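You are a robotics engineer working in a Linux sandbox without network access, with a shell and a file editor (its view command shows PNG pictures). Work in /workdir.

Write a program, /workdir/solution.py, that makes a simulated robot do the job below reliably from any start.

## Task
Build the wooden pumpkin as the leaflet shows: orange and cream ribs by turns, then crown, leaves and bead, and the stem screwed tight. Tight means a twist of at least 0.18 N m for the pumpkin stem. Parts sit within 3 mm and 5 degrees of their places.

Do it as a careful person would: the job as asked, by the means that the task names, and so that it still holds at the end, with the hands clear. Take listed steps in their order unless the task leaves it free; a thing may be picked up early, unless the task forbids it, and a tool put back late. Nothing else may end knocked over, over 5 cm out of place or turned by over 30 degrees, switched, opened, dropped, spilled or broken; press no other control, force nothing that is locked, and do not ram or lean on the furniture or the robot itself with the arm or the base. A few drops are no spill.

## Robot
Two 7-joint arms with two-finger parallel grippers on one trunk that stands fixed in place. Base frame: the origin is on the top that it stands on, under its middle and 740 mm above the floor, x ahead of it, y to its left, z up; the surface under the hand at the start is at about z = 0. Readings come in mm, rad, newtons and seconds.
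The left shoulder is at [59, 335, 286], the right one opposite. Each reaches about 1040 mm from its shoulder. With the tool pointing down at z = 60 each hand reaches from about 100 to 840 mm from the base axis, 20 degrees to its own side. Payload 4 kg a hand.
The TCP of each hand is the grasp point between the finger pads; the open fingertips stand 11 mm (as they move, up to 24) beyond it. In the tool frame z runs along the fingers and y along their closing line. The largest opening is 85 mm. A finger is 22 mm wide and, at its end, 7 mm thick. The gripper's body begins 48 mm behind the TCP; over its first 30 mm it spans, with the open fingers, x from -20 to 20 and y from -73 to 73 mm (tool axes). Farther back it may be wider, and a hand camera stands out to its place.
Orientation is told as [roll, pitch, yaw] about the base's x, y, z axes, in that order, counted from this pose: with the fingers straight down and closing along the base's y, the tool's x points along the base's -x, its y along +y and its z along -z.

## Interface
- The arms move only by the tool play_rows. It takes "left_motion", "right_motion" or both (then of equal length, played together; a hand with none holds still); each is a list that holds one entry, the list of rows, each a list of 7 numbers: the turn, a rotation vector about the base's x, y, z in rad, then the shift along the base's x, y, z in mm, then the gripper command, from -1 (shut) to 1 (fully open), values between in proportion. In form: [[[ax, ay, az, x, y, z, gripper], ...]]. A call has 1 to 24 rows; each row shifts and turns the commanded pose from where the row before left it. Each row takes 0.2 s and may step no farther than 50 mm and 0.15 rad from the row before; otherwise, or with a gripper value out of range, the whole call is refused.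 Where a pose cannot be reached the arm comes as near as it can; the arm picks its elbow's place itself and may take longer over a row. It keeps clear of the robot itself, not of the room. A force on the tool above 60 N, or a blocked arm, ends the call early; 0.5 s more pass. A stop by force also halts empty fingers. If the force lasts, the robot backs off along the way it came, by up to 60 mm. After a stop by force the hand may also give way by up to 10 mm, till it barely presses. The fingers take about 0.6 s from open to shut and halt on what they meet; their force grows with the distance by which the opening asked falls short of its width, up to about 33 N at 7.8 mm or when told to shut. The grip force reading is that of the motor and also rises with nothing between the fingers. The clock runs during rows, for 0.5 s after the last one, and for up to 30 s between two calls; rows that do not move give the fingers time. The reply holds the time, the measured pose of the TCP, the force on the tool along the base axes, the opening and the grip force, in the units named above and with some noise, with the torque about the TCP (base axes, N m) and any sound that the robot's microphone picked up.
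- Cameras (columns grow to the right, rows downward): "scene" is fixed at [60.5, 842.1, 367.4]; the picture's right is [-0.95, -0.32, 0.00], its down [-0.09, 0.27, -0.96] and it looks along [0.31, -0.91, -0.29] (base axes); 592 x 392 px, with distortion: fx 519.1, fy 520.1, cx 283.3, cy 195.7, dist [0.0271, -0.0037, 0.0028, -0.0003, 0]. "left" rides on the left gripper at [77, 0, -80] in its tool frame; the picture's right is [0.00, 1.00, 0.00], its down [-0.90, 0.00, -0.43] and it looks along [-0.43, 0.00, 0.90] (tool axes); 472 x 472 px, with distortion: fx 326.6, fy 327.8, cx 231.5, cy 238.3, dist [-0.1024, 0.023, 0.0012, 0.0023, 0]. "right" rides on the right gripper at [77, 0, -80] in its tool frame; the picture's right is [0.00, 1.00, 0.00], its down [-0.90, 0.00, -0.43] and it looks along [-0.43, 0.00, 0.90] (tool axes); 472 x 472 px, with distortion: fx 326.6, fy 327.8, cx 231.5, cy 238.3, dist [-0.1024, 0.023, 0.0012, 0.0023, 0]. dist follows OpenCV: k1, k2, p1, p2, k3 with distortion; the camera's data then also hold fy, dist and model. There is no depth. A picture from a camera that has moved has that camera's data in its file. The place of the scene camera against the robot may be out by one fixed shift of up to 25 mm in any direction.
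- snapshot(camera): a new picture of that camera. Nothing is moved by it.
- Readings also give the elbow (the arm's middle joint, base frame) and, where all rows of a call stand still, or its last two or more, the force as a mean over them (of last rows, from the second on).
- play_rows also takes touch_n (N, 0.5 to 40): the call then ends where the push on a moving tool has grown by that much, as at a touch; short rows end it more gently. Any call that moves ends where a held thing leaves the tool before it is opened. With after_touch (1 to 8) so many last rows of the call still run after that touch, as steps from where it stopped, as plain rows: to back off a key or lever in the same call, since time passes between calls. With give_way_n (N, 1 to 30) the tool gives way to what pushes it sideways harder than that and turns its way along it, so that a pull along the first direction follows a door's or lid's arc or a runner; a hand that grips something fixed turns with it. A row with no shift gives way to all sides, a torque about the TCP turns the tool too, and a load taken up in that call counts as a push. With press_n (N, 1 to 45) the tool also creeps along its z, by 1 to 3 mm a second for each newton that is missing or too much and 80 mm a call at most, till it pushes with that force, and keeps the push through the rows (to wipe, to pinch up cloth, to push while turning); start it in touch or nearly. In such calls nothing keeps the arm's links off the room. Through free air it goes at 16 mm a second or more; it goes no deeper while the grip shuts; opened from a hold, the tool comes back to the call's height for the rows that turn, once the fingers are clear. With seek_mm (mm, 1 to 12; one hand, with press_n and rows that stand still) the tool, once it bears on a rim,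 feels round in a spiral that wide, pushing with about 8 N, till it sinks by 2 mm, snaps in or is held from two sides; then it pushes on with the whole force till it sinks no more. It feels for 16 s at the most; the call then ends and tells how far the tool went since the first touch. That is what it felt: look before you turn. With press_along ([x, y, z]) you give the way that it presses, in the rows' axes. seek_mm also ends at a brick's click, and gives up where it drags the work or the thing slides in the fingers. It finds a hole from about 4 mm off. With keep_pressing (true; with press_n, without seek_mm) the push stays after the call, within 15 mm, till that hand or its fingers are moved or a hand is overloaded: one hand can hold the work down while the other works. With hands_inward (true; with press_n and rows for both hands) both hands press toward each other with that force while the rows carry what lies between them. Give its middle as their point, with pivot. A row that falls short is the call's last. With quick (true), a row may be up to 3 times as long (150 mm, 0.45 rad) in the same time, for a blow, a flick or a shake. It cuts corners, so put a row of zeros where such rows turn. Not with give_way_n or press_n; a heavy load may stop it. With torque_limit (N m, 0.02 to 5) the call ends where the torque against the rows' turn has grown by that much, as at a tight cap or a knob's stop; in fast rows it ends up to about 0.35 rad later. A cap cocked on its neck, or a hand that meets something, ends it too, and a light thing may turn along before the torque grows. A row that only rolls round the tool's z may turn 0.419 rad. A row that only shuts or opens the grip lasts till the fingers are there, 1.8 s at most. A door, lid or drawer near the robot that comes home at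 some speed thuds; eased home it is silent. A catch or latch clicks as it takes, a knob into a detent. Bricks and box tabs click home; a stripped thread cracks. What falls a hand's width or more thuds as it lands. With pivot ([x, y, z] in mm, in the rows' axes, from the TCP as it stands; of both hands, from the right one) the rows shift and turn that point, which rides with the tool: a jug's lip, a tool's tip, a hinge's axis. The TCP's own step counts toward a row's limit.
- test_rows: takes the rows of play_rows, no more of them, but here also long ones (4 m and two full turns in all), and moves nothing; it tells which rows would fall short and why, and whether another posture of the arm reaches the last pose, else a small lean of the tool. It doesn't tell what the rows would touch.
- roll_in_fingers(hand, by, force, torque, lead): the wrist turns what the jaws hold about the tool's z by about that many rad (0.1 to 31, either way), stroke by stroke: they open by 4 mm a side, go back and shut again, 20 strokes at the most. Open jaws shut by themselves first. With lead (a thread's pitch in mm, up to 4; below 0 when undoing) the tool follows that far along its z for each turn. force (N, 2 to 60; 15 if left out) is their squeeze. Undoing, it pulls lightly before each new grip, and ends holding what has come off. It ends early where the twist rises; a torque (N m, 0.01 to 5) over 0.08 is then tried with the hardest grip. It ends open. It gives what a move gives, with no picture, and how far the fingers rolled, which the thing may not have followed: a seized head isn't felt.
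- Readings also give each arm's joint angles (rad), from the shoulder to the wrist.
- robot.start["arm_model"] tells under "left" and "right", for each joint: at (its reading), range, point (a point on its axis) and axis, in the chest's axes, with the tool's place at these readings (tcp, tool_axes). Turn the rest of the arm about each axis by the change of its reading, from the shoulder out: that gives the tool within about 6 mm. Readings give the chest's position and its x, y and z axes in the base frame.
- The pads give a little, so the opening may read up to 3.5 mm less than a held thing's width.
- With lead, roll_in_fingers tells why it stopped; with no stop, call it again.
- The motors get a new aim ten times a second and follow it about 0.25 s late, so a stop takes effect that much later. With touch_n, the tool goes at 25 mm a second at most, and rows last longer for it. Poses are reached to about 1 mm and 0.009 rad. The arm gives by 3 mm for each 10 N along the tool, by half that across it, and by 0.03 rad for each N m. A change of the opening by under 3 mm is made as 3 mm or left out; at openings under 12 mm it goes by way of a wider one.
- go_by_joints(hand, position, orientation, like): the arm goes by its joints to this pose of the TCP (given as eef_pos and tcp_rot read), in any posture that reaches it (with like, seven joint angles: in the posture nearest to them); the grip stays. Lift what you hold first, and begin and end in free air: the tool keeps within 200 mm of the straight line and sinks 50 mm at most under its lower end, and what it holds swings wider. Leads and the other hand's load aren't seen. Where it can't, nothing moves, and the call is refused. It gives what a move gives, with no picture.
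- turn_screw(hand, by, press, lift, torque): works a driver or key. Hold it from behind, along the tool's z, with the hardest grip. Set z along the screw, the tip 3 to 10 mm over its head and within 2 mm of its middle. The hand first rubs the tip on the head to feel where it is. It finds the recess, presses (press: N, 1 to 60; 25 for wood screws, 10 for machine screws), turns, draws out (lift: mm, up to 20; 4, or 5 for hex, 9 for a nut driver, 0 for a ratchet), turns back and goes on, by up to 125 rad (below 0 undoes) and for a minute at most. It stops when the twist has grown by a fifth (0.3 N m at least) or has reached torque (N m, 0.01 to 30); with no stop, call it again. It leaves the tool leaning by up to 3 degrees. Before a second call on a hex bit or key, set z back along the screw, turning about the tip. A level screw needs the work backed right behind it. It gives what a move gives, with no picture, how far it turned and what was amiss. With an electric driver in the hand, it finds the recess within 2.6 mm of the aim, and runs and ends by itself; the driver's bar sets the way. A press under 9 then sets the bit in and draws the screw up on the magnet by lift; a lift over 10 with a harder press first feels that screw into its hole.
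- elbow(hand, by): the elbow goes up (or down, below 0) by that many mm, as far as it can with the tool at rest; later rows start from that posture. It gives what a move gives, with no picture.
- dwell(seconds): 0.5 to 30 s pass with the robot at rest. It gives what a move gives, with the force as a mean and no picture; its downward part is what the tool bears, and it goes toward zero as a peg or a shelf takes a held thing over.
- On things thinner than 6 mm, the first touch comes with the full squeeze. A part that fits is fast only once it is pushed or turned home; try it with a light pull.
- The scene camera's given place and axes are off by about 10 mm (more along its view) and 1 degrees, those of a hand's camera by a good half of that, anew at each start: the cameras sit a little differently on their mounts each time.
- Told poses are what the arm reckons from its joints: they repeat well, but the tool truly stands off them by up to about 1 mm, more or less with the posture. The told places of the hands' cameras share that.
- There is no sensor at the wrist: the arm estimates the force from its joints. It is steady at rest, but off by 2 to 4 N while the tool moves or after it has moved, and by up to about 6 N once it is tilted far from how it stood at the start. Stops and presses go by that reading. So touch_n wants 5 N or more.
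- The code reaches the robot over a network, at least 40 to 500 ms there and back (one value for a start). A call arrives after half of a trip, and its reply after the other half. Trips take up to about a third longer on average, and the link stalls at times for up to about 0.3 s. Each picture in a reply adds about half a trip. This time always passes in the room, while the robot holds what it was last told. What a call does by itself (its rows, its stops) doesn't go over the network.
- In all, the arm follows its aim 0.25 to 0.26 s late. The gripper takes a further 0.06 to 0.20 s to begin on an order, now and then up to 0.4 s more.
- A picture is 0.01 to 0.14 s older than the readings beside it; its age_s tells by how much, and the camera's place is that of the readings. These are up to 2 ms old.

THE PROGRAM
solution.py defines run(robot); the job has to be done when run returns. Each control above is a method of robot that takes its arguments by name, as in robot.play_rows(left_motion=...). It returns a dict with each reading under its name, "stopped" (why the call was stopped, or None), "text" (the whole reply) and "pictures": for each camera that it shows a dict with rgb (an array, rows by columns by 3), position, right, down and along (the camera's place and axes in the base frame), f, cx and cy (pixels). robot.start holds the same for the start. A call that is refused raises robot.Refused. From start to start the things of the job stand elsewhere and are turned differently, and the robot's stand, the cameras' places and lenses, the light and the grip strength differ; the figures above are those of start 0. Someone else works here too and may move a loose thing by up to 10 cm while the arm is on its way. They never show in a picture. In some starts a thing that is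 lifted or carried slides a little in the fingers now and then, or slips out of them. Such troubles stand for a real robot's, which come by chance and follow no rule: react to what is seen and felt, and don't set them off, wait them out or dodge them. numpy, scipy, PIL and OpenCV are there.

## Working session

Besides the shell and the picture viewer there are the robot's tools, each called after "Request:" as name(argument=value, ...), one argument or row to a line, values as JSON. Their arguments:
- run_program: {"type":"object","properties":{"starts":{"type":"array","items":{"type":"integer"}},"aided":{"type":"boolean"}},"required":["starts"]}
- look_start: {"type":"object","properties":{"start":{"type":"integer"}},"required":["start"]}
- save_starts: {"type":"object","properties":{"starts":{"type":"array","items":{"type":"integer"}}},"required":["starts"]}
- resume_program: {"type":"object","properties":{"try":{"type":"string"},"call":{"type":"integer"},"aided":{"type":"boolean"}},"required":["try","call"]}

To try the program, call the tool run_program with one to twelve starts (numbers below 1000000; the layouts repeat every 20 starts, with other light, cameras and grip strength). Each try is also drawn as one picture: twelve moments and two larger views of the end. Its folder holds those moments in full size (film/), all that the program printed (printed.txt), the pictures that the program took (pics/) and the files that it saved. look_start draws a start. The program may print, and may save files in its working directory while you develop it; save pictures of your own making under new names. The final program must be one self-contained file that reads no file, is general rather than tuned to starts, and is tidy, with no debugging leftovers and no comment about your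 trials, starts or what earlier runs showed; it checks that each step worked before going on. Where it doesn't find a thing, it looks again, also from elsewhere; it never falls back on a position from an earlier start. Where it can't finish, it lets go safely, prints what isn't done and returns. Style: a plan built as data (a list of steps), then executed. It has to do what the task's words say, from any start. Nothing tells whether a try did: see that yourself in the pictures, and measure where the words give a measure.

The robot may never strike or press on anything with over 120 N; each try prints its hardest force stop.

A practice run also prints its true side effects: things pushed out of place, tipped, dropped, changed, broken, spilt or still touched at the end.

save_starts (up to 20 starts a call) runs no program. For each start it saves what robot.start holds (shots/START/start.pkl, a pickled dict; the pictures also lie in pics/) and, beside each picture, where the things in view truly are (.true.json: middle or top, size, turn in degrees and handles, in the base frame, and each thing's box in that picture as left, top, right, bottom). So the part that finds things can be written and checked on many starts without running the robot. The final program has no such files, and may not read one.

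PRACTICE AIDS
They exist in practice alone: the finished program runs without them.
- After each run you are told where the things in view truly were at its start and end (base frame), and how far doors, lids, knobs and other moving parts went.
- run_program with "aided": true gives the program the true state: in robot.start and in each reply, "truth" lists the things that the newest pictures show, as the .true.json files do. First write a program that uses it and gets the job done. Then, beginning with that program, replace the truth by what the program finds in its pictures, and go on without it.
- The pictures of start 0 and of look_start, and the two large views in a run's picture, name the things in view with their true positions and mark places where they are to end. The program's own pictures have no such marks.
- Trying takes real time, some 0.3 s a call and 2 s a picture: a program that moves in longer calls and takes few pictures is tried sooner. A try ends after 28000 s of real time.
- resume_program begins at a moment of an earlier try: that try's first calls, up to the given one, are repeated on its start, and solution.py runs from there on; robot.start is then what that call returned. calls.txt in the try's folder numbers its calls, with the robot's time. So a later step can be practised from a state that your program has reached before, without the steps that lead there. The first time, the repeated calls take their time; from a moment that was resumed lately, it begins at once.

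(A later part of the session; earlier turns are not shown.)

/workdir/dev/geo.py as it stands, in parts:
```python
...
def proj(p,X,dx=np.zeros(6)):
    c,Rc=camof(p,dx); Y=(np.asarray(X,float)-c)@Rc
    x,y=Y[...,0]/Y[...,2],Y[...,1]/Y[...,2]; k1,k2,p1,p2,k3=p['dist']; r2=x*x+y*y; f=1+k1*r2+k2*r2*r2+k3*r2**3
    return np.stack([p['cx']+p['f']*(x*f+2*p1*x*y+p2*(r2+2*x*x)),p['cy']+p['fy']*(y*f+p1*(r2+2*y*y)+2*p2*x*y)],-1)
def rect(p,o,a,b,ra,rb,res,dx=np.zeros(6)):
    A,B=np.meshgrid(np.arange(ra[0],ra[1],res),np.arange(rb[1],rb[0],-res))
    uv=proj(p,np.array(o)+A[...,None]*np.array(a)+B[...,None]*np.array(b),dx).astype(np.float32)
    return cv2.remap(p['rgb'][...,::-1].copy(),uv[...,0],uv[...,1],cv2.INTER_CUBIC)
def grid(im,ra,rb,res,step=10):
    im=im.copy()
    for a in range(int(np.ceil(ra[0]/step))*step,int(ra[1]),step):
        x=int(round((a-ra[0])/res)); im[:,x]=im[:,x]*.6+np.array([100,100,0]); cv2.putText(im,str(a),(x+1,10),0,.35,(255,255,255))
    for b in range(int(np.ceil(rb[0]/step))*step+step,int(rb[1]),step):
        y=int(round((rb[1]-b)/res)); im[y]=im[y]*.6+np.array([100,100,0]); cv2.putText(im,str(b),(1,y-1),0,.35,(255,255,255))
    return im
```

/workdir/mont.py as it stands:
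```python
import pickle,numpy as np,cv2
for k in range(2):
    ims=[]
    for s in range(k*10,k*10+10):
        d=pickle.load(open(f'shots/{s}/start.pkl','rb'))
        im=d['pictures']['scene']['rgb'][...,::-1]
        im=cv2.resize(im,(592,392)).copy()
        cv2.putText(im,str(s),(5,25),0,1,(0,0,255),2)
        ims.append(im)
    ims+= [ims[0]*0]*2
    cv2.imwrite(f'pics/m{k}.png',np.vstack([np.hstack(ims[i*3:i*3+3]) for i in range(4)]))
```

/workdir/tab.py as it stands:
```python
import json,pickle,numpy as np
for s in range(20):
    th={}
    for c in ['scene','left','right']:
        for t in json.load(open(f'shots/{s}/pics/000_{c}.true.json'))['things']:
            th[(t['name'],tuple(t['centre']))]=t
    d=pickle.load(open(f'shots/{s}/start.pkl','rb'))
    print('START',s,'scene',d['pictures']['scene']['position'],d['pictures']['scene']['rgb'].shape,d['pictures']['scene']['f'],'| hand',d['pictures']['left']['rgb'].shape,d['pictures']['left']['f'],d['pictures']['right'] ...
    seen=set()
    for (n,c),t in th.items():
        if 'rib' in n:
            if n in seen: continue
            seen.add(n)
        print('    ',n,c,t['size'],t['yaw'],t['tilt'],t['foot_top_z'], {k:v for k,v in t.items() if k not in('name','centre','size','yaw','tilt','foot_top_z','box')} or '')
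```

```bash
cd /workdir; cat runs/008_start1/printed.txt | cut -c1-260; cat dev/lib0.py dev/e6.py dev/layouts.py dev/geo.py dev/mont.py dev/k2.py dev/build.sh; ls runs/008_start1
```

```text
go right [ 350 -400  350] err [ 0.5 -0.1  0.9] [ 0.     0.002 -0.   ] F [-0.9, 1.0, 0.8] t 3.3
go left [400 200 350] err [0.2 1.  0.5] [ 0.003 -0.002  0.007] F [0.3, 0.5, -1.2] t 6.7
go left [330 100 350] err [0.3 0.  0. ] [-0.005  0.002 -0.006] F [1.1, 1.6, 0.3] t 10.0
go left [ 81.5  -0.  277.1] err [-0.2 -0.2  0.1] [ 0.002 -0.002  0.002] F [1.1, 2.0, -0.3] t 12.5
go left [140.5  90.5 230.7] err [1.5 0.2 0.1] [-0.004 -0.002  0.   ] F [-0.4, 0.6, -1.1] t 15.6
go left [ 50.   84.7 258.7] err [-0.7  0.2  0.8] [ 0.009 -0.002  0.004] F [1.8, 0.1, -1.7] t 18.4
yaw 180
go left [250   0 330] err [ 0.7 -0.6  0.3] [ 0.004  0.007 -0.004] F [1.0, 0.8, -1.5] t 22.5
grip 5.2 0.0
-0.9 [[0, 0, -190], [-200, 0, 0]] every row is in reach
-0.9 [[0, 0, -305], [-200, 0, 0]] row 2 (row 2: the arm would meet the robot's body; short by 20.0 mm and 0.0 rad; no clear posture reaches the last pose from here)
-0.9 [[-180, 150, 0], [0, 0, -190], [0, -150, 0]] every row is in reach
-0.9 [[-180, 150, 0], [0, 0, -305], [0, -150, 0]] row 2, 3 (row 2: joint 4 at its end (1 is at the shoulder); short by 97.0 mm and 0.0 rad; another posture of the arm reaches the last pose)
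-0.9 [[-165, 0, 0], [0, 0, -250]] every row is in reach
yaw 180
go left [250   0 330] err [ 0.3 -0.2  0.3] [ 0.003  0.005 -0.001] F [0.8, 1.0, -1.4] t 27.8
grip 43.3 0.1
0 [[0, 0, -190], [-200, 0, 0]] every row is in reach
0 [[0, 0, -305], [-200, 0, 0]] row 2 (row 2: the arm would meet the robot's body; short by 22.0 mm and 0.0 rad; no clear posture reaches the last pose from here)
0 [[-180, 150, 0], [0, 0, -190], [0, -150, 0]] every row is in reach
0 [[-180, 150, 0], [0, 0, -305], [0, -150, 0]] row 2, 3 (row 2: joint 4 at its end (1 is at the shoulder); short by 99.0 mm and 0.0 rad; no clear posture reaches the last pose from here; it
0 [[-165, 0, 0], [0, 0, -250]] every row is in reach
yaw 90
go left [250   0 330] err [-0.4 -0.3 -0.1] [-0.005  0.002 -0.005] F [-0.6, 1.8, -0.3] t 34.5
grip 4.1 0.1
-0.9 [[0, 0, -190], [-200, 0, 0]] row 2 (row 2: the arm would meet the robot's body; short by 6.0 mm and 0.0 rad; no clear posture reaches the last pose from here; it does with
-0.9 [[0, 0, -305], [-200, 0, 0]] row 2 (row 2: the arm would meet the robot's body; short by 47.0 mm and 0.0 rad; no clear posture reaches the last pose from here)
-0.9 [[-180, 150, 0], [0, 0, -190], [0, -150, 0]] every row is in reach
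-0.9 [[-180, 150, 0], [0, 0, -305], [0, -150, 0]] row 2, 3 (row 2: joint 4 at its end (1 is at the shoulder); short by 99.0 mm and 0.0 rad; no clear posture reaches the last pose from here; it
-0.9 [[-165, 0, 0], [0, 0, -250]] every row is in reach
yaw 90
go left [250   0 330] err [ 0.6  0.4 -0.2] [-0.003  0.002 -0.002] F [0.1, 2.2, -0.1] t 39.9
grip 43.3 0.0
0 [[0, 0, -190], [-200, 0, 0]] row 2 (row 2: the arm would meet the robot's body; short by 8.0 mm and 0.0 rad; no clear posture reaches the last pose from here; it does with
0 [[0, 0, -305], [-200, 0, 0]] row 2 (row 2: the arm would meet the robot's body; short by 53.0 mm and 0.0 rad; no clear posture reaches the last pose from here)
0 [[-180, 150, 0], [0, 0, -190], [0, -150, 0]] every row is in reach
0 [[-180, 150, 0], [0, 0, -305], [0, -150, 0]] row 2, 3 (row 2: joint 4 at its end (1 is at the shoulder); short by 99.0 mm and 0.0 rad; no clear posture reaches the last pose from here)
0 [[-165, 0, 0], [0, 0, -250]] every row is in reach
go left [330 100 350] err [ 0.  -0.5  0.2] [0.004 0.005 0.004] F [-0.8, -0.3, -0.5] t 46.8
go left [180.  53. 260.] err [-1.2  0.8  0. ] [ 0.002 -0.005  0.004] F [1.2, 2.6, 1.1] t 48.8
go left [180.  53. 153.] err [ 0.9 -0.8 -0.1] [ 0.     0.    -0.008] F [-0.7, 1.7, 0.7] t 54.9
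grip 7.8 34.0
go left [180.  53. 163.] err [ 0.4 -0.8  1.2] [-0.011  0.004  0.002] F [1.0, 1.0, -16.9] t 58.3
[1.2, 1.6, -16.2]
go left [270.  53. 163.] err [-0.3  0.1 -0.2] [ 0.004 -0.    -0.   ] F [-0.2, 0.5, -14.5] t 63.0
STOPPED stopped in row 8 (left hand): the force on the tool changed by as much as was asked; the commanded pose now lies on the row's line, as far along as the tool got
go left [270.  53. 148.] err [0.7 0.2 6.1] [ 0.004 -0.    -0.   ] F [0.4, 0.8, -15.6] t 65.6
grip 30.0 0.0
go left [270.  53. 300.] err [-0.3 -0.2 -0.9] [-0.009  0.    -0.002] F [0.4, 0.7, -0.6] t 68.7
import numpy as np, cv2, pickle, time
from scipy.spatial.transform import Rotation as Rot
R0=np.diag([-1.,1.,-1.])
def rz(a): return Rot.from_rotvec([0,0,a]).as_matrix()
def ry(a): return Rot.from_rotvec([0,a,0]).as_matrix()
def rx(a): return Rot.from_rotvec([a,0,0]).as_matrix()
def rpy2R(r): return Rot.from_euler('xyz',r).as_matrix()@R0
def R2rpy(R): return Rot.from_matrix(R@R0.T).as_euler('xyz')
D=np.radians
class Bot:
    def __init__(s,robot):
        s.r=robot; s.last=robot.start; s.g={h:float(np.clip(robot.start[h+'_width']/42.5-1,-1,1)) for h in('left','right')}
        for h in s.g:
            if robot.start[h+'_gripper_force']>5: s.g[h]=-1
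        s.shots=[]
    def pose(s,h): return np.array(s.last[h+'_eef_pos']),rpy2R(s.last[h+'_tcp_rot'])
    def rows(s,h,rows,**k):
        r=s.r.play_rows(**{h+'_motion':[[list(map(float,x)) for x in rows]]},**k); s.last=r
        if r['stopped']: print('STOPPED',r['stopped'])
        return r
    def go(s,h,p,R=None,step=40,rstep=0.14,**k):
        for it in range(6):
            p0,Rc=s.pose(h)
            if R is None: R=Rc
            d=np.array(p)-p0; rv=Rot.from_matrix(R@Rc.T).as_rotvec()
            n=int(max(1,np.ceil(np.linalg.norm(d)/step),np.ceil(np.linalg.norm(rv)/rstep)))
            m=min(n,24)
            r=s.rows(h,[[*(rv/n),*(d/n),s.g[h]]]*m,**k)
            if m==n or r['stopped']: break
        p0,Rc=s.pose(h)
        print('go',h,np.round(p,1),'err',np.round(p0-p,1),np.round(Rot.from_matrix(Rc@R.T).as_rotvec(),3),'F',r[h+'_wrist_force'],'t',r['time'])
        return r
    def grip(s,h,g,n=1):
        s.g[h]=g; r=s.rows(h,[[0,0,0,0,0,0,g]]*n); print('grip',r[h+'_width'],r[h+'_gripper_force']); return r
    def snap(s,c,name=None):
        r=s.r.snapshot(camera=c); p=r['pictures'][c]
        s.shots.append(dict(name=name,cam=c,pic=p,read={k:v for k,v in r.items() if k!='pictures'}))
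        if name: cv2.imwrite(name+'.png',p['rgb'][...,::-1])
        pickle.dump(s.shots,open('shots.pkl','wb'))
        return r
    def cam_to(s,h,target,R,dist):
        along=R@np.array([-0.4312,0,0.9023]); c=np.array(target)-along*dist
        return s.go(h,c-R@np.array([77,0,-80.]),R)
def run(robot):
    b=Bot(robot)
    b.go('right',[350,-400,350],rz(D(-90))@R0)
    b.go('left',[400,200,350],rz(D(90))@R0)
    b.go('left',[330,100,350],rz(D(180))@R0)
    b.cam_to('left',[60,0,120],rz(D(180))@ry(D(5))@R0,260); b.snap('left','t0')
    b.cam_to('left',[50,0,80],rz(D(225))@ry(D(-25))@R0,300); b.snap('left','t1')
    b.cam_to('left',[50,0,80],rz(D(270))@ry(D(-10))@R0,300); b.snap('left','t2')
    def probe(h,start,R,moves,g):
        b.g[h]=g; b.go(h,start,R); b.grip(h,g)
        for m in moves:
            rows=[[0,0,0,*x,g] for x in m]
            r=robot.test_rows(**{h+'_motion':[rows]}); print(g,m,r['text'][:170].replace('left hand would fall short: ',''))
    for yaw in (180,90):
      for g in (-.9,0):
        print('yaw',yaw)
        probe('left',[250,0,330],rz(D(yaw))@R0,[[[0,0,-z],[-200,0,0]] for z in (190,305)]+[[[-180,150,0],[0,0,-z],[0,-150,0]] for z in (190,305)]+[[[-165,0,0],[0,0,-250]]],g)
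    b.go('left',[330,100,350],rz(D(180))@R0)
    B=np.array([180,53,0.]); R=rz(D(180))@R0
    b.g['left']=-.3; b.go('left',B+[0,0,260],R); b.snap('left','r0'); b.go('left',B+[0,0,153],R,touch_n=8); b.grip('left',-1)
    r=b.go('left',B+[0,0,163],R,step=3); r=robot.dwell(seconds=1); print(r['left_wrist_force'])
    b.go('left',B+[90,0,163],R,step=10); b.go('left',B+[90,0,148],R,touch_n=8,step=2); b.grip('left',-.3); b.go('left',B+[90,0,300],R); b.snap('left','r1')
import json,pickle
def load_layout(s):
    d=pickle.load(open(f'/workdir/shots/{s}/start.pkl','rb')); th={}
    for c in ['scene','left','right']:
        for t in json.load(open(f'/workdir/shots/{s}/pics/000_{c}.true.json'))['things']: th[(t['name'],tuple(t['centre']))]=t
    return d,list(th.values())
def truth_poses(T):
    out={}
    for col in ('orange','cream'):
        r=[t for t in T if t['name']==col+' rib' and t['foot_top_z'][0]==5 and t['tilt']==0]
        if len(r)==5: out[col]=flat(*np.mean([t['centre'][:2] for t in r],0),radians(r[0]['yaw']))@shift(-58)
    for t in T:
        P=flat(*t['centre'][:2],radians(t['yaw'])); n=t['name']
        if n=='pumpkin base': out['base']=P
        if n=='crown disc': out['crown']=P
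        if n=='wooden bead': out['bead']=P
        if n=='large leaf': out['large leaf']=P@shift(-26.5)
        if n=='small leaf': out['small leaf']=P@shift(-18.5)
        if n=='leaflet': out['leaflet']=P@turn(z=np.pi/2)@shift(-96.5)
        if n=='pumpkin stem': out['stem']=P@turn(z=-np.pi/2)@shift(z=13)@turn(y=radians(94))@shift(z=-22.5)
    return out
import numpy as np, cv2, pickle
from scipy.spatial.transform import Rotation as Rot
exec(open('/workdir/dev/lib0.py').read())
def camof(p,dx=np.zeros(6)):
    Rc=np.column_stack([p['right'],p['down'],p['along']]); u,_,v=np.linalg.svd(Rc); Rc=u@v
    return p['position']+Rc@dx[:3],Rc@Rot.from_rotvec(dx[3:]).as_matrix()
def proj(p,X,dx=np.zeros(6)):
    c,Rc=camof(p,dx); Y=(np.asarray(X,float)-c)@Rc
    x,y=Y[...,0]/Y[...,2],Y[...,1]/Y[...,2]; k1,k2,p1,p2,k3=p['dist']; r2=x*x+y*y; f=1+k1*r2+k2*r2*r2+k3*r2**3
    return np.stack([p['cx']+p['f']*(x*f+2*p1*x*y+p2*(r2+2*x*x)),p['cy']+p['fy']*(y*f+p1*(r2+2*y*y)+2*p2*x*y)],-1)
def rect(p,o,a,b,ra,rb,res,dx=np.zeros(6)):
    A,B=np.meshgrid(np.arange(ra[0],ra[1],res),np.arange(rb[1],rb[0],-res))
    uv=proj(p,np.array(o)+A[...,None]*np.array(a)+B[...,None]*np.array(b),dx).astype(np.float32)
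    return cv2.remap(p['rgb'][...,::-1].copy(),uv[...,0],uv[...,1],cv2.INTER_CUBIC)
def grid(im,ra,rb,res,step=10):
    im=im.copy()
    for a in range(int(np.ceil(ra[0]/step))*step,int(ra[1]),step):
        x=int(round((a-ra[0])/res)); im[:,x]=im[:,x]*.6+np.array([100,100,0]); cv2.putText(im,str(a),(x+1,10),0,.35,(255,255,255))
    for b in range(int(np.ceil(rb[0]/step))*step+step,int(rb[1]),step):
        y=int(round((rb[1]-b)/res)); im[y]=im[y]*.6+np.array([100,100,0]); cv2.putText(im,str(b),(1,y-1),0,.35,(255,255,255))
    return im
import cv2,numpy as np,sys
# usage: mont.py out cols scale files...
out,cols,sc=sys.argv[1],int(sys.argv[2]),float(sys.argv[3])
L=[cv2.imread(f) for f in sys.argv[4:]]
h=max(i.shape[0] for i in L);w=max(i.shape[1] for i in L)
L=[cv2.copyMakeBorder(i,0,h-i.shape[0],0,w-i.shape[1],cv2.BORDER_CONSTANT) for i in L]
while len(L)%cols: L.append(L[0]*0)
m=np.vstack([np.hstack(L[i:i+cols]) for i in range(0,len(L),cols)])
cv2.imwrite(out,cv2.resize(m,None,fx=sc,fy=sc,interpolation=cv2.INTER_CUBIC if sc>1 else cv2.INTER_AREA))
import glob,time
for f in sorted(glob.glob('src/*.py')): exec(open(f).read())
exec(open('dev/layouts.py').read())
print(len(hand_shape(20).points),len(RIB.points))
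for s in range(20):
    t0=time.time()
    d,T=load_layout(s); P=truth_poses(T)
    arms={h:Arm(d['arm_model'][h],shift(0,0,285.8)) for h in('left','right')}
    if s==0:
        for h,a in arms.items():
            q=np.array([d[h+'_joint angles']])*a.signs; p=a.forward(q)[0]; print(p[0].round(2),d[h+'_eef_pos'],a.inverse(p),np.abs(a.forward(a.inverse(p)[0])[0]-p).max())
    room=Room(arms.values())
    u=P['orange'][:3,1]; mid=(P['orange'][:3,3]+P['cream'][:3,3])/2; room.wall=np.append(u,u@mid+475)
    lf=P.get('leaflet',flat(*(mid+u*180)[:2],np.arctan2(u[1],u[0])))
    room.things=[Thing('b',BASE,P['base']),Thing('l',LEAFLET,lf),Thing('o',RACK,P['orange']),Thing('c',RACK,P['cream'])]
    def best(grasps,pose,width=None):
        out={}
        for h,a in arms.items():
            tools=pose@np.array([g.pose for g in grasps]); q,sl=a.inverse(tools); q2,sl2=a.inverse(shift(z=40)@tools)
            for k in sorted(np.nonzero(np.minimum(sl,sl2)>0)[0],key=lambda k:grasps[k].cost):
                if room.clearance(a,np.array([q[k],q2[k]]),grasps[k].opening)>0.5: out[h[0]]=round(float(grasps[k].cost),1); break
        return ''.join(f'{k}{v}' for k,v in out.items()) or 'NONE'
    print(s,'slots',[best(rib_grasps(),P['base']@turn(z=k*SLOT_ANGLE)) for k in range(10)])
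    print('    racks',[best(rib_grasps(),P[c]@S_) for c in('orange','cream') for S_ in RACK_SEATS[::2]],
      {n:best(g,P[n]) for n,g in [('crown',disc_grasps(66)),('bead',disc_grasps(28)),('large leaf',leaf_grasps(LARGE_LEAF)),('small leaf',leaf_grasps(SMALL_LEAF))] if n in P},round(time.time()-t0,1))
cd /workdir; cat src/*.py "$@" > solution.py
calls.txt
film
film.png
pics
printed.txt
r0.png
r1.png
shots.pkl
solution.py
t0.png
t1.png
t2.png
```

```bash
cd /workdir; python dev/mont.py /tmp/t.png 3 1 runs/008_start1/t0.png runs/008_start1/t1.png runs/008_start1/t2.png; python tab.py | cut -c1-250
```

```text
START 0 scene [ 60.5 842.1 367.4] (392, 592, 3) 519.1 | hand (472, 472, 3) 326.6 326.6 [-0.1024  0.023   0.0012  0.0023  0.    ] [424.9, 176.0, 337.6] [469.3, -274.2, 354.7] [0.0, 0.0, 285.8]
     pumpkin base (251.0, -18.0, 92.0) [140.0, 140.0, 184.0] 150.0 0 [0.0, 184.0] 
     orange rib (216.0, 282.0, 69.0) [82.0, 6.0, 128.0] -90.0 0 [5.0, 134.0] 
     cream rib (216.0, -183.0, 69.0) [82.0, 6.0, 128.0] 90.0 0 [5.0, 134.0] 
     crown disc (521.0, 295.0, 6.0) [66.0, 66.0, 12.0] -165.0 0 [0.0, 12.0] 
     large leaf (394.0, 387.0, 4.0) [79.0, 39.0, 8.0] -164.0 0 [0.0, 8.0] 
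     small leaf (345.0, -400.0, 4.0) [63.0, 29.0, 8.0] -70.0 0 [0.0, 8.0] 
     pumpkin stem (400.0, -477.0, 12.0) [32.0, 28.0, 45.0] -122.0 94 [-3.0, 28.0] 
     leaflet (625.0, -23.0, 133.0) [420.0, 193.0, 265.0] -88.0 0 [0.0, 265.0] 
START 1 scene [ -25.5 -101.9 1157.8] (392, 592, 3) 485.5 | hand (472, 472, 3) 326.6 326.6 [-0.1024  0.023   0.0012  0.0023  0.    ] [421.8, 182.7, 307.2] [440.5, -131.6, 307.0] [-0.1, 0.1, 285.8]
     pumpkin base (180.0, 53.0, 92.0) [140.0, 140.0, 184.0] -30.0 0 [0.0, 184.0] 
     orange rib (216.0, 282.0, 69.0) [82.0, 6.0, 128.0] -90.0 0 [5.0, 134.0] 
     cream rib (216.0, -183.0, 69.0) [82.0, 6.0, 128.0] 90.0 0 [5.0, 134.0] 
     large leaf (350.0, 590.0, 4.0) [79.0, 39.0, 8.0] 121.0 0 [0.0, 8.0] 
     small leaf (214.0, -399.0, 4.0) [63.0, 29.0, 8.0] -179.0 0 [0.0, 8.0] 
     wooden bead (241.0, -295.0, 7.0) [28.0, 28.0, 14.0] -46.0 0 [0.0, 14.0] 
     pumpkin stem (396.0, -471.0, 12.0) [32.0, 28.0, 45.0] 49.0 94 [-3.0, 28.0] 
     leaflet (616.0, 31.0, 133.0) [420.0, 193.0, 265.0] -103.0 0 [0.0, 265.0] 
START 2 scene [-580.5  770.4  694.9] (392, 592, 3) 540.4 | hand (472, 472, 3) 326.6 326.6 [-0.1024  0.023   0.0012  0.0023  0.    ] [517.8, 306.3, 299.4] [445.5, -113.9, 276.0] [0.0, 0.1, 285.9]
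     pumpkin base (358.0, 114.0, 92.0) [140.0, 140.0, 184.0] 7.0 0 [0.0, 184.0] 
     orange rib (216.0, 282.0, 69.0) [82.0, 6.0, 128.0] -90.0 0 [5.0, 134.0] 
     cream rib (216.0, -183.0, 69.0) [82.0, 6.0, 128.0] 90.0 0 [5.0, 134.0] 
     crown disc (113.0, 138.0, 6.0) [66.0, 66.0, 12.0] -140.0 0 [0.0, 12.0] 
     large leaf (386.0, 417.0, 4.0) [79.0, 39.0, 8.0] -120.0 0 [0.0, 8.0] 
     small leaf (224.0, -383.0, 4.0) [63.0, 29.0, 8.0] 34.0 0 [0.0, 8.0] 
     wooden bead (241.0, -306.0, 7.0) [28.0, 28.0, 14.0] 165.0 0 [0.0, 14.0] 
     pumpkin stem (407.0, -345.0, 12.0) [32.0, 28.0, 45.0] 85.0 94 [-3.0, 28.0] 
START 3 scene [  73.  -979.8  491.2] (392, 592, 3) 407.2 | hand (472, 472, 3) 326.6 326.6 [-0.1024  0.023   0.0012  0.0023  0.    ] [459.8, -3.3, 369.2] [399.8, -368.8, 289.4] [0.1, 0.1, 285.7]
     pumpkin base (202.0, -50.0, 92.0) [140.0, 140.0, 184.0] -49.0 0 [0.0, 184.0] 
     orange rib (216.0, 182.0, 69.0) [82.0, 6.0, 128.0] -90.0 0 [5.0, 134.0] 
     cream rib (216.0, -283.0, 69.0) [82.0, 6.0, 128.0] 90.0 0 [5.0, 134.0] 
     crown disc (107.0, 114.0, 6.0) [66.0, 66.0, 12.0] -72.0 0 [0.0, 12.0] 
     large leaf (226.0, 398.0, 4.0) [79.0, 39.0, 8.0] 144.0 0 [0.0, 8.0] 
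     small leaf (120.0, -552.0, 4.0) [63.0, 29.0, 8.0] 29.0 0 [0.0, 8.0] 
     wooden bead (306.0, -422.0, 7.0) [28.0, 28.0, 14.0] -71.0 0 [0.0, 14.0] 
     pumpkin stem (283.0, -555.0, 12.0) [32.0, 28.0, 45.0] 156.0 94 [-3.0, 28.0] 
START 4 scene [ -88.4  179.6 1052. ] (392, 592, 3) 408.5 | hand (472, 472, 3) 326.6 326.6 [-0.1024  0.023   0.0012  0.0023  0.    ] [422.1, 181.7, 283.7] [407.5, -214.1, 362.4] [-0.0, 0.1, 285.7]
     pumpkin base (183.0, 16.0, 92.0) [140.0, 140.0, 184.0] -127.0 0 [0.0, 184.0] 
     orange rib (166.0, 232.0, 69.0) [82.0, 6.0, 128.0] -90.0 0 [5.0, 134.0] 
     cream rib (166.0, -233.0, 69.0) [82.0, 6.0, 128.0] 90.0 0 [5.0, 134.0] 
     crown disc (68.0, 477.0, 6.0) [66.0, 66.0, 12.0] 143.0 0 [0.0, 12.0] 
     large leaf (409.0, 397.0, 4.0) [79.0, 39.0, 8.0] 100.0 0 [0.0, 8.0] 
     small leaf (191.0, -358.0, 4.0) [63.0, 29.0, 8.0] 79.0 0 [0.0, 8.0] 
     wooden bead (247.0, -390.0, 7.0) [28.0, 28.0, 14.0] -179.0 0 [0.0, 14.0] 
     pumpkin stem (342.0, -374.0, 12.0) [32.0, 28.0, 45.0] 14.0 94 [-3.0, 28.0] 
START 5 scene [-305.9  379.7 1448.1] (392, 592, 3) 540.4 | hand (472, 472, 3) 326.6 326.6 [-0.1024  0.023   0.0012  0.0023  0.    ] [207.7, 781.6, 293.5] [370.6, 62.7, 239.2] [-0.0, -0.1, 285.9]
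     pumpkin base (318.0, 281.0, 92.0) [140.0, 140.0, 184.0] -7.0 0 [0.0, 184.0] 
     orange rib (166.0, 532.0, 69.0) [82.0, 6.0, 128.0] -90.0 0 [5.0, 134.0] 
     cream rib (166.0, 67.0, 69.0) [82.0, 6.0, 128.0] 90.0 0 [5.0, 134.0] 
     crown disc (198.0, 718.0, 6.0) [66.0, 66.0, 12.0] 34.0 0 [0.0, 12.0] 
     large leaf (346.0, 840.0, 4.0) [79.0, 39.0, 8.0] -7.0 0 [0.0, 8.0] 
     small leaf (102.0, 38.0, 4.0) [63.0, 29.0, 8.0] 98.0 0 [0.0, 8.0] 
     wooden bead (206.0, -123.0, 7.0) [28.0, 28.0, 14.0] 172.0 0 [0.0, 14.0] 
     pumpkin stem (232.0, -195.0, 12.0) [32.0, 28.0, 45.0] 23.0 94 [-3.0, 28.0] 
START 6 scene [1221.7 -523.7  553.4] (392, 592, 3) 444.4 | hand (472, 472, 3) 326.6 326.6 [-0.1024  0.023   0.0012  0.0023  0.    ] [535.7, 90.8, 273.6] [517.6, -288.2, 271.9] [0.1, 0.1, 285.8]
     pumpkin base (377.0, -98.0, 92.0) [140.0, 140.0, 184.0] -37.0 0 [0.0, 184.0] 
     orange rib (167.0, -134.0, 69.0) [82.0, 6.0, 128.0] 0.0 0 [5.0, 134.0] 
     cream rib (633.0, -134.0, 69.0) [82.0, 6.0, 128.0] 180.0 0 [5.0, 134.0] 
     crown disc (109.0, 168.0, 6.0) [66.0, 66.0, 12.0] 111.0 0 [0.0, 12.0] 
     large leaf (1.0, -114.0, 4.0) [79.0, 39.0, 8.0] -166.0 0 [0.0, 8.0] 
     small leaf (813.0, -240.0, 4.0) [63.0, 29.0, 8.0] 142.0 0 [0.0, 8.0] 
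     wooden bead (757.0, 72.0, 7.0) [28.0, 28.0, 14.0] -78.0 0 [0.0, 14.0] 
     pumpkin stem (892.0, -31.0, 12.0) [32.0, 28.0, 45.0] -38.0 94 [-3.0, 28.0] 
START 7 scene [  289.9 -1140.    755.7] (392, 592, 3) 443.9 | hand (472, 472, 3) 326.6 326.6 [-0.1024  0.023   0.0012  0.0023  0.    ] [454.5, -69.2, 369.0] [359.1, -500.1, 363.2] [0.1, 0.1, 285.8]
     pumpkin base (258.0, -360.0, 92.0) [140.0, 140.0, 184.0] 146.0 0 [0.0, 184.0] 
     orange rib (165.0, -142.0, 69.0) [82.0, 6.0, 128.0] -45.0 0 [5.0, 134.0] 
     cream rib (494.0, -471.0, 69.0) [82.0, 6.0, 128.0] 135.0 0 [5.0, 134.0] 
     crown disc (-50.0, -176.0, 6.0) [66.0, 66.0, 12.0] 94.0 0 [0.0, 12.0] 
     large leaf (149.0, 162.0, 4.0) [79.0, 39.0, 8.0] 19.0 0 [0.0, 8.0] 
     small leaf (481.0, -678.0, 4.0) [63.0, 29.0, 8.0] -79.0 0 [0.0, 8.0] 
     wooden bead (718.0, -542.0, 7.0) [28.0, 28.0, 14.0] 45.0 0 [0.0, 14.0] 
     pumpkin stem (773.0, -450.0, 12.0) [32.0, 28.0, 45.0] 158.0 94 [-3.0, 28.0] 
START 8 scene [-139.9 1037.2  517.6] (392, 592, 3) 489.0 | hand (472, 472, 3) 326.6 326.6 [-0.1024  0.023   0.0012  0.0023  0.    ] [368.0, 563.4, 329.1] [375.2, 21.6, 338.0] [-0.1, -0.0, 285.7]
     pumpkin base (251.0, 271.0, 92.0) [140.0, 140.0, 184.0] -45.0 0 [0.0, 184.0] 
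     orange rib (216.0, 532.0, 69.0) [82.0, 6.0, 128.0] -90.0 0 [5.0, 134.0] 
     cream rib (216.0, 67.0, 69.0) [82.0, 6.0, 128.0] 90.0 0 [5.0, 134.0] 
     crown disc (71.0, 555.0, 6.0) [66.0, 66.0, 12.0] 81.0 0 [0.0, 12.0] 
     large leaf (360.0, 689.0, 4.0) [79.0, 39.0, 8.0] 160.0 0 [0.0, 8.0] 
     small leaf (271.0, -147.0, 4.0) [63.0, 29.0, 8.0] -136.0 0 [0.0, 8.0] 
     wooden bead (309.0, -73.0, 7.0) [28.0, 28.0, 14.0] 87.0 0 [0.0, 14.0] 
     pumpkin stem (475.0, -162.0, 12.0) [32.0, 28.0, 45.0] -108.0 94 [-3.0, 28.0] 
START 9 scene [-160.4 1378.4  616.8] (392, 592, 3) 540.4 | hand (472, 472, 3) 326.6 326.6 [-0.1024  0.023   0.0012  0.0023  0.    ] [444.9, 607.3, 268.3] [370.6, 64.0, 338.8] [-0.1, 0.1, 285.7]
     pumpkin base (217.0, 350.0, 92.0) [140.0, 140.0, 184.0] -42.0 0 [0.0, 184.0] 
     orange rib (216.0, 532.0, 69.0) [82.0, 6.0, 128.0] -90.0 0 [5.0, 134.0] 
     cream rib (216.0, 67.0, 69.0) [82.0, 6.0, 128.0] 90.0 0 [5.0, 134.0] 
     crown disc (90.0, 570.0, 6.0) [66.0, 66.0, 12.0] 99.0 0 [0.0, 12.0] 
     large leaf (228.0, 668.0, 4.0) [79.0, 39.0, 8.0] 93.0 0 [0.0, 8.0] 
     wooden bead (432.0, 115.0, 7.0) [28.0, 28.0, 14.0] 33.0 0 [0.0, 14.0] 
     pumpkin stem (191.0, -114.0, 12.0) [32.0, 28.0, 45.0] -176.0 94 [-3.0, 28.0] 
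     leaflet (577.0, 261.0, 133.0) [420.0, 193.0, 265.0] -94.0 0 [0.0, 265.0] 
START 10 scene [ 884.9 1396.8  460. ] (392, 592, 3) 540.4 | hand (472, 472, 3) 326.6 326.6 [-0.1024  0.023   0.0012  0.0023  0.    ] [441.6, 587.0, 310.7] [369.6, 69.3, 238.9] [0.0, -0.1, 285.8]
     pumpkin base (377.0, 270.0, 92.0) [140.0, 140.0, 184.0] 102.0 0 [0.0, 184.0] 
     orange rib (494.0, 471.0, 69.0) [82.0, 6.0, 128.0] -135.0 0 [5.0, 134.0] 
     cream rib (165.0, 142.0, 69.0) [82.0, 6.0, 128.0] 45.0 0 [5.0, 134.0] 
     crown disc (416.0, 595.0, 6.0) [66.0, 66.0, 12.0] 125.0 0 [0.0, 12.0] 
     large leaf (711.0, 507.0, 4.0) [79.0, 39.0, 8.0] -121.0 0 [0.0, 8.0] 
     small leaf (78.0, 62.0, 4.0) [63.0, 29.0, 8.0] -15.0 0 [0.0, 8.0] 
     leaflet (592.0, 67.0, 133.0) [420.0, 193.0, 265.0] -139.0 0 [0.0, 265.0] 
START 11 scene [ -63.6 -137.3 1079.8] (392, 592, 3) 487.8 | hand (472, 472, 3) 326.6 326.6 [-0.1024  0.023   0.0012  0.0023  0.    ] [425.4, 174.8, 339.5] [443.5, -122.1, 291.8] [-0.0, -0.0, 285.7]
     pumpkin base (176.0, 59.0, 92.0) [140.0, 140.0, 184.0] 177.0 0 [0.0, 184.0] 
     orange rib (216.0, 283.0, 69.0) [82.0, 6.0, 128.0] -90.0 0 [5.0, 134.0] 
     cream rib (216.0, -183.0, 69.0) [82.0, 6.0, 128.0] 90.0 0 [5.0, 134.0] 
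     crown disc (226.0, 459.0, 6.0) [66.0, 66.0, 12.0] 161.0 0 [0.0, 12.0] 
     large leaf (451.0, 450.0, 4.0) [79.0, 39.0, 8.0] -175.0 0 [0.0, 8.0] 
     small leaf (213.0, -307.0, 4.0) [63.0, 29.0, 8.0] 165.0 0 [0.0, 8.0] 
     wooden bead (353.0, -296.0, 7.0) [28.0, 28.0, 14.0] 67.0 0 [0.0, 14.0] 
     pumpkin stem (348.0, -374.0, 12.0) [32.0, 28.0, 45.0] -108.0 94 [-3.0, 28.0] 
START 12 scene [   11.8 -1084.1   558.1] (392, 592, 3) 410.3 | hand (472, 472, 3) 326.6 326.6 [-0.1024  0.023   0.0012  0.0023  0.    ] [458.3, -38.1, 369.7] [452.4, -503.2, 280.5] [0.2, 0.0, 285.7]
     pumpkin base (315.0, -209.0, 92.0) [140.0, 140.0, 184.0] -56.0 0 [0.0, 184.0] 
     orange rib (216.0, 82.0, 69.0) [82.0, 6.0, 128.0] -90.0 0 [5.0, 134.0] 
     cream rib (216.0, -383.0, 69.0) [82.0, 6.0, 128.0] 90.0 0 [5.0, 134.0] 
     crown disc (410.0, 218.0, 6.0) [66.0, 66.0, 12.0] 104.0 0 [0.0, 12.0] 
     small leaf (231.0, -676.0, 4.0) [63.0, 29.0, 8.0] -66.0 0 [0.0, 8.0] 
     wooden bead (423.0, -464.0, 7.0) [28.0, 28.0, 14.0] 127.0 0 [0.0, 14.0] 
     pumpkin stem (397.0, -707.0, 12.0) [32.0, 28.0, 45.0] -124.0 94 [-3.0, 28.0] 
     leaflet (564.0, -93.0, 133.0) [420.0, 193.0, 265.0] -85.0 0 [0.0, 265.0] 
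START 13 scene [-515.3 2188.1  905.3] (392, 592, 3) 540.4 | hand (472, 472, 3) 326.6 326.6 [-0.1024  0.023   0.0012  0.0023  0.    ] [208.3, 781.8, 260.8] [372.5, 54.1, 238.8] [-0.2, 0.0, 285.8]
     pumpkin base (333.0, 344.0, 92.0) [140.0, 140.0, 184.0] -54.0 0 [0.0, 184.0] 
     orange rib (216.0, 532.0, 69.0) [82.0, 6.0, 128.0] -90.0 0 [5.0, 134.0] 
     cream rib (216.0, 67.0, 69.0) [82.0, 6.0, 128.0] 90.0 0 [5.0, 134.0] 
     crown disc (168.0, 713.0, 6.0) [66.0, 66.0, 12.0] -146.0 0 [0.0, 12.0] 
     large leaf (344.0, 667.0, 4.0) [79.0, 39.0, 8.0] -123.0 0 [0.0, 8.0] 
     small leaf (211.0, -125.0, 4.0) [63.0, 29.0, 8.0] -99.0 0 [0.0, 8.0] 
     wooden bead (279.0, -69.0, 7.0) [28.0, 28.0, 14.0] 43.0 0 [0.0, 14.0] 
     pumpkin stem (372.0, -192.0, 12.0) [32.0, 28.0, 45.0] 152.0 94 [-3.0, 28.0] 
START 14 scene [135.9 942.3 362.8] (392, 592, 3) 487.7 | hand (472, 472, 3) 326.6 326.6 [-0.1024  0.023   0.0012  0.0023  0.    ] [415.0, 197.5, 352.5] [495.6, -225.2, 291.6] [0.1, -0.2, 285.9]
     pumpkin base (236.0, 42.0, 92.0) [140.0, 140.0, 184.0] -177.0 0 [0.0, 184.0] 
     orange rib (216.0, 282.0, 69.0) [82.0, 6.0, 128.0] -90.0 0 [5.0, 134.0] 
     cream rib (216.0, -183.0, 69.0) [82.0, 6.0, 128.0] 90.0 0 [5.0, 134.0] 
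     crown disc (317.0, 169.0, 6.0) [66.0, 66.0, 12.0] -96.0 0 [0.0, 12.0] 
     large leaf (338.0, 463.0, 4.0) [79.0, 39.0, 8.0] 65.0 0 [0.0, 8.0] 
     small leaf (198.0, -289.0, 4.0) [63.0, 29.0, 8.0] 25.0 0 [0.0, 8.0] 
     wooden bead (400.0, -327.0, 7.0) [28.0, 28.0, 14.0] -114.0 0 [0.0, 14.0] 
     leaflet (578.0, 129.0, 133.0) [420.0, 193.0, 265.0] -102.0 0 [0.0, 265.0] 
START 15 scene [  684.  -1188.9   546. ] (392, 592, 3) 492.5 | hand (472, 472, 3) 326.6 326.6 [-0.1024  0.023   0.0012  0.0023  0.    ] [542.4, -33.6, 295.4] [164.6, -654.0, 317.5] [0.0, -0.1, 285.8]
     pumpkin base (427.0, -320.0, 92.0) [140.0, 140.0, 184.0] 30.0 0 [0.0, 184.0] 
     orange rib (165.0, -142.0, 69.0) [82.0, 6.0, 128.0] -45.0 0 [5.0, 134.0] 
     cream rib (494.0, -471.0, 69.0) [82.0, 6.0, 128.0] 135.0 0 [5.0, 134.0] 
     crown disc (41.0, -110.0, 6.0) [66.0, 66.0, 12.0] 63.0 0 [0.0, 12.0] 
     small leaf (557.0, -623.0, 4.0) [63.0, 29.0, 8.0] -121.0 0 [0.0, 8.0] 
     wooden bead (612.0, -561.0, 7.0) [28.0, 28.0, 14.0] 67.0 0 [0.0, 14.0] 
     pumpkin stem (767.0, -584.0, 12.0) [32.0, 28.0, 45.0] -118.0 94 [-3.0, 28.0] 
     leaflet (555.0, 49.0, 133.0) [420.0, 193.0, 265.0] -35.0 0 [0.0, 265.0] 
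START 16 scene [-119.8 1084.6  448.4] (392, 592, 3) 449.3 | hand (472, 472, 3) 326.6 326.6 [-0.1024  0.023   0.0012  0.0023  0.    ] [373.7, 465.9, 323.1] [451.2, 88.6, 314.8] [-0.1, -0.0, 285.8]
     pumpkin base (254.0, 230.0, 92.0) [140.0, 140.0, 184.0] 14.0 0 [0.0, 184.0] 
     orange rib (216.0, 532.0, 69.0) [82.0, 6.0, 128.0] -90.0 0 [5.0, 134.0] 
     cream rib (216.0, 67.0, 69.0) [82.0, 6.0, 128.0] 90.0 0 [5.0, 134.0] 
     crown disc (92.0, 677.0, 6.0) [66.0, 66.0, 12.0] -180.0 0 [0.0, 12.0] 
     large leaf (406.0, 710.0, 4.0) [79.0, 39.0, 8.0] 14.0 0 [0.0, 8.0] 
     small leaf (83.0, -178.0, 4.0) [63.0, 29.0, 8.0] -8.0 0 [0.0, 8.0] 
     leaflet (617.0, 399.0, 133.0) [420.0, 193.0, 265.0] -78.0 0 [0.0, 265.0] 
START 17 scene [ 469.6 1151.6  543.5] (392, 592, 3) 502.5 | hand (472, 472, 3) 326.6 326.6 [-0.1024  0.023   0.0012  0.0023  0.    ] [467.8, 589.7, 292.4] [375.8, 20.2, 332.5] [0.2, -0.0, 285.6]
     pumpkin base (400.0, 213.0, 92.0) [140.0, 140.0, 184.0] 128.0 0 [0.0, 184.0] 
     orange rib (494.0, 471.0, 69.0) [82.0, 6.0, 128.0] -135.0 0 [5.0, 134.0] 
     cream rib (165.0, 142.0, 69.0) [82.0, 6.0, 128.0] 45.0 0 [5.0, 134.0] 
     crown disc (377.0, 594.0, 6.0) [66.0, 66.0, 12.0] 72.0 0 [0.0, 12.0] 
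     large leaf (660.0, 592.0, 4.0) [79.0, 39.0, 8.0] -118.0 0 [0.0, 8.0] 
     small leaf (55.0, 211.0, 4.0) [63.0, 29.0, 8.0] 171.0 0 [0.0, 8.0] 
     wooden bead (85.0, 69.0, 7.0) [28.0, 28.0, 14.0] -90.0 0 [0.0, 14.0] 
     pumpkin stem (29.0, -175.0, 12.0) [32.0, 28.0, 45.0] -146.0 94 [-3.0, 28.0] 
START 18 scene [-425.5 -135.5  457.4] (392, 592, 3) 491.5 | hand (472, 472, 3) 326.6 326.6 [-0.1024  0.023   0.0012  0.0023  0.    ] [397.0, 529.2, 320.4] [375.9, 2.2, 292.7] [0.0, 0.0, 285.5]
     pumpkin base (372.0, 262.0, 92.0) [140.0, 140.0, 184.0] 150.0 0 [0.0, 184.0] 
     orange rib (494.0, 471.0, 69.0) [82.0, 6.0, 128.0] -135.0 0 [5.0, 134.0] 
     cream rib (165.0, 142.0, 69.0) [82.0, 6.0, 128.0] 45.0 0 [5.0, 134.0] 
     crown disc (458.0, 596.0, 6.0) [66.0, 66.0, 12.0] -93.0 0 [0.0, 12.0] 
     large leaf (724.0, 694.0, 4.0) [79.0, 39.0, 8.0] 145.0 0 [0.0, 8.0] 
     small leaf (42.0, 138.0, 4.0) [63.0, 29.0, 8.0] 19.0 0 [0.0, 8.0] 
     pumpkin stem (148.0, -138.0, 12.0) [32.0, 28.0, 45.0] 171.0 94 [-3.0, 28.0] 
     leaflet (558.0, -40.0, 133.0) [420.0, 193.0, 265.0] -130.0 0 [0.0, 265.0] 
START 19 scene [1147.2 -556.8  570. ] (392, 592, 3) 425.5 | hand (472, 472, 3) 326.6 326.6 [-0.1024  0.023   0.0012  0.0023  0.    ] [426.7, 170.6, 317.0] [466.6, -279.0, 351.9] [0.2, 0.0, 285.9]
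     pumpkin base (473.0, -16.0, 92.0) [140.0, 140.0, 184.0] 165.0 0 [0.0, 184.0] 
     orange rib (167.0, -134.0, 69.0) [82.0, 6.0, 128.0] 0.0 0 [5.0, 134.0] 
     cream rib (633.0, -134.0, 69.0) [82.0, 6.0, 128.0] 180.0 0 [5.0, 134.0] 
     crown disc (-84.0, -207.0, 6.0) [66.0, 66.0, 12.0] 64.0 0 [0.0, 12.0] 
     large leaf (37.0, -114.0, 4.0) [79.0, 39.0, 8.0] 91.0 0 [0.0, 8.0] 
     small leaf (873.0, -139.0, 4.0) [63.0, 29.0, 8.0] -162.0 0 [0.0, 8.0] 
     wooden bead (789.0, -82.0, 7.0) [28.0, 28.0, 14.0] 126.0 0 [0.0, 14.0] 
     pumpkin stem (783.0, 41.0, 12.0) [32.0, 28.0, 45.0] -65.0 94 [-3.0, 28.0] 
```

View /tmp/t.png

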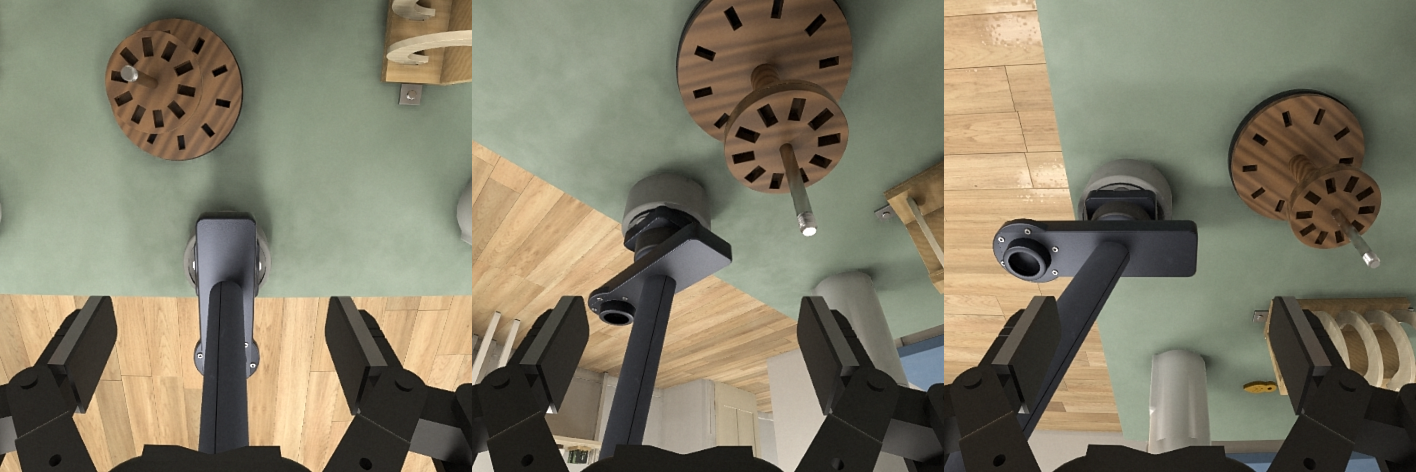

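View /workdir/runs/008_start1/film.png

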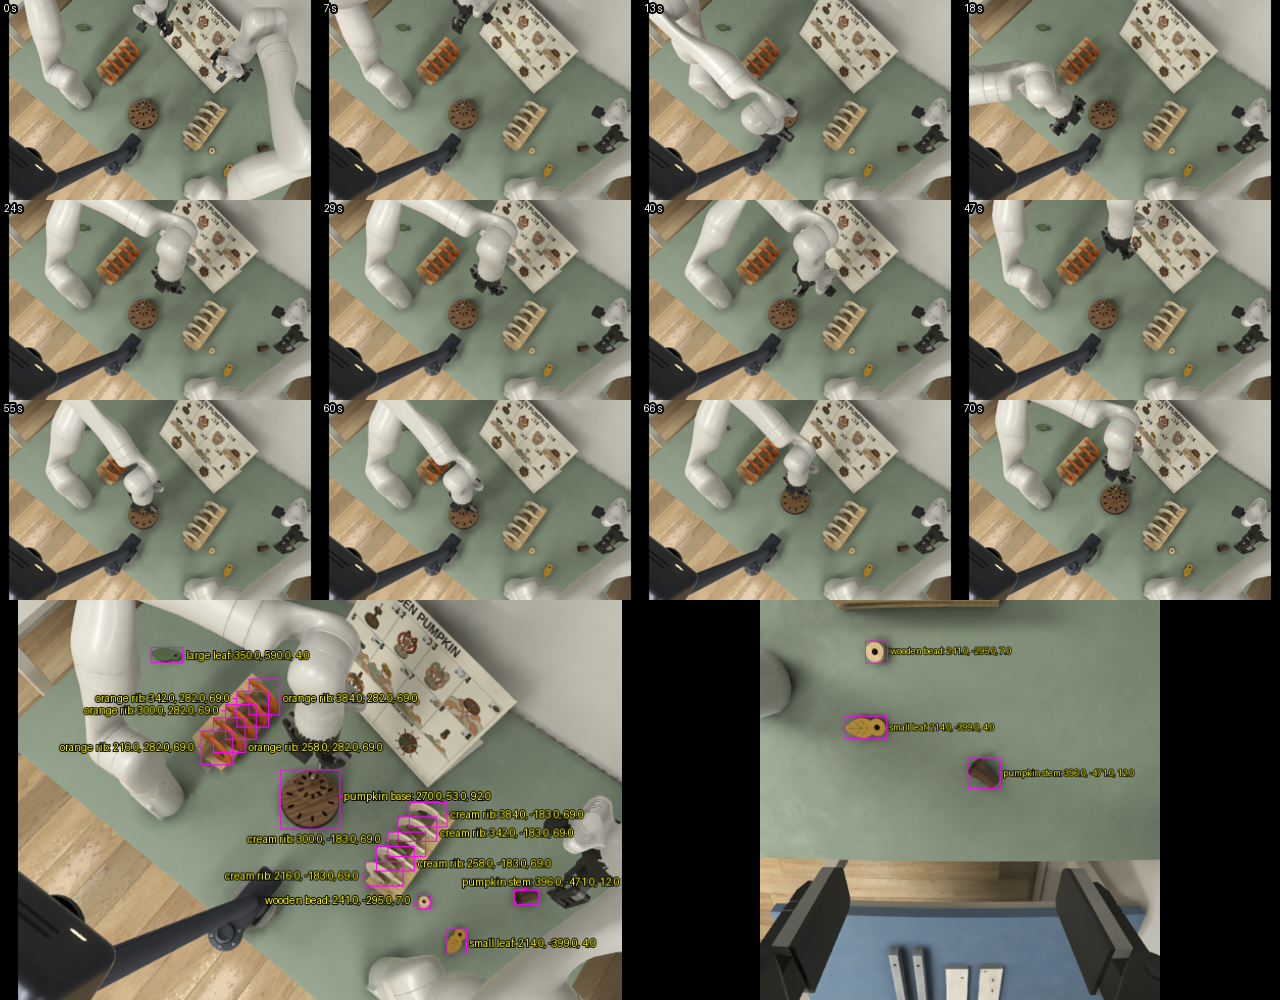

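```bash
cd /workdir; cat > dev/m10.py <<'E'
exec(open('dev/geo.py').read())
S=pickle.load(open('runs/008_start1/shots.pkl','rb'))
from scipy.optimize import least_squares
P={s['name']:s['pic'] for s in S}
def tri(obs):
    r=least_squares(lambda X:np.concatenate([proj(P[n],X)-uv for n,uv in obs]),[50,0,100]); return r.x.round(1),np.abs(r.fun).max().round(1)
print('front left', tri([('t0',(197,219)),('t1',(729-472,246)),('t2',(1197-944,276))]))
print('front left b', tri([('t0',(197,219)),('t1',(732-472,260)),('t2',(1197-944,276))]))
print('front right', tri([('t0',(252,219)),('t1',(697-472,226)),('t2',(1196-944,231))]))
print('ring', tri([('t1',(617-472,317)),('t2',(1027-944,262))]))
print('pole foot', tri([('t0',(227,282)),('t1',(659-472,279)),('t2',(1115-944,247))]))
ims=[]
for n in ('t0','t1','t2'):
    ims.append(grid(rect(P[n],[0,0,110],[1,0,0],[0,1,0],(-120,120),(-80,80),0.5),(-120,120),(-80,80),0.5,20))
cv2.imwrite('/tmp/a.png',np.hstack(ims))
E
python dev/m10.py
```

```text
front left (array([ 78.9,  12.5, 124.2]), np.float64(17.6))
front left b (array([ 79.4,  12.7, 132.3]), np.float64(16.8))
front right (array([58.2, -7.9, 61. ]), np.float64(15.9))
ring (array([-76.1,   1.6, 115.6]), np.float64(0.6))
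pole foot (array([ 1. ,  4.3, 98. ]), np.float64(8.9))
```

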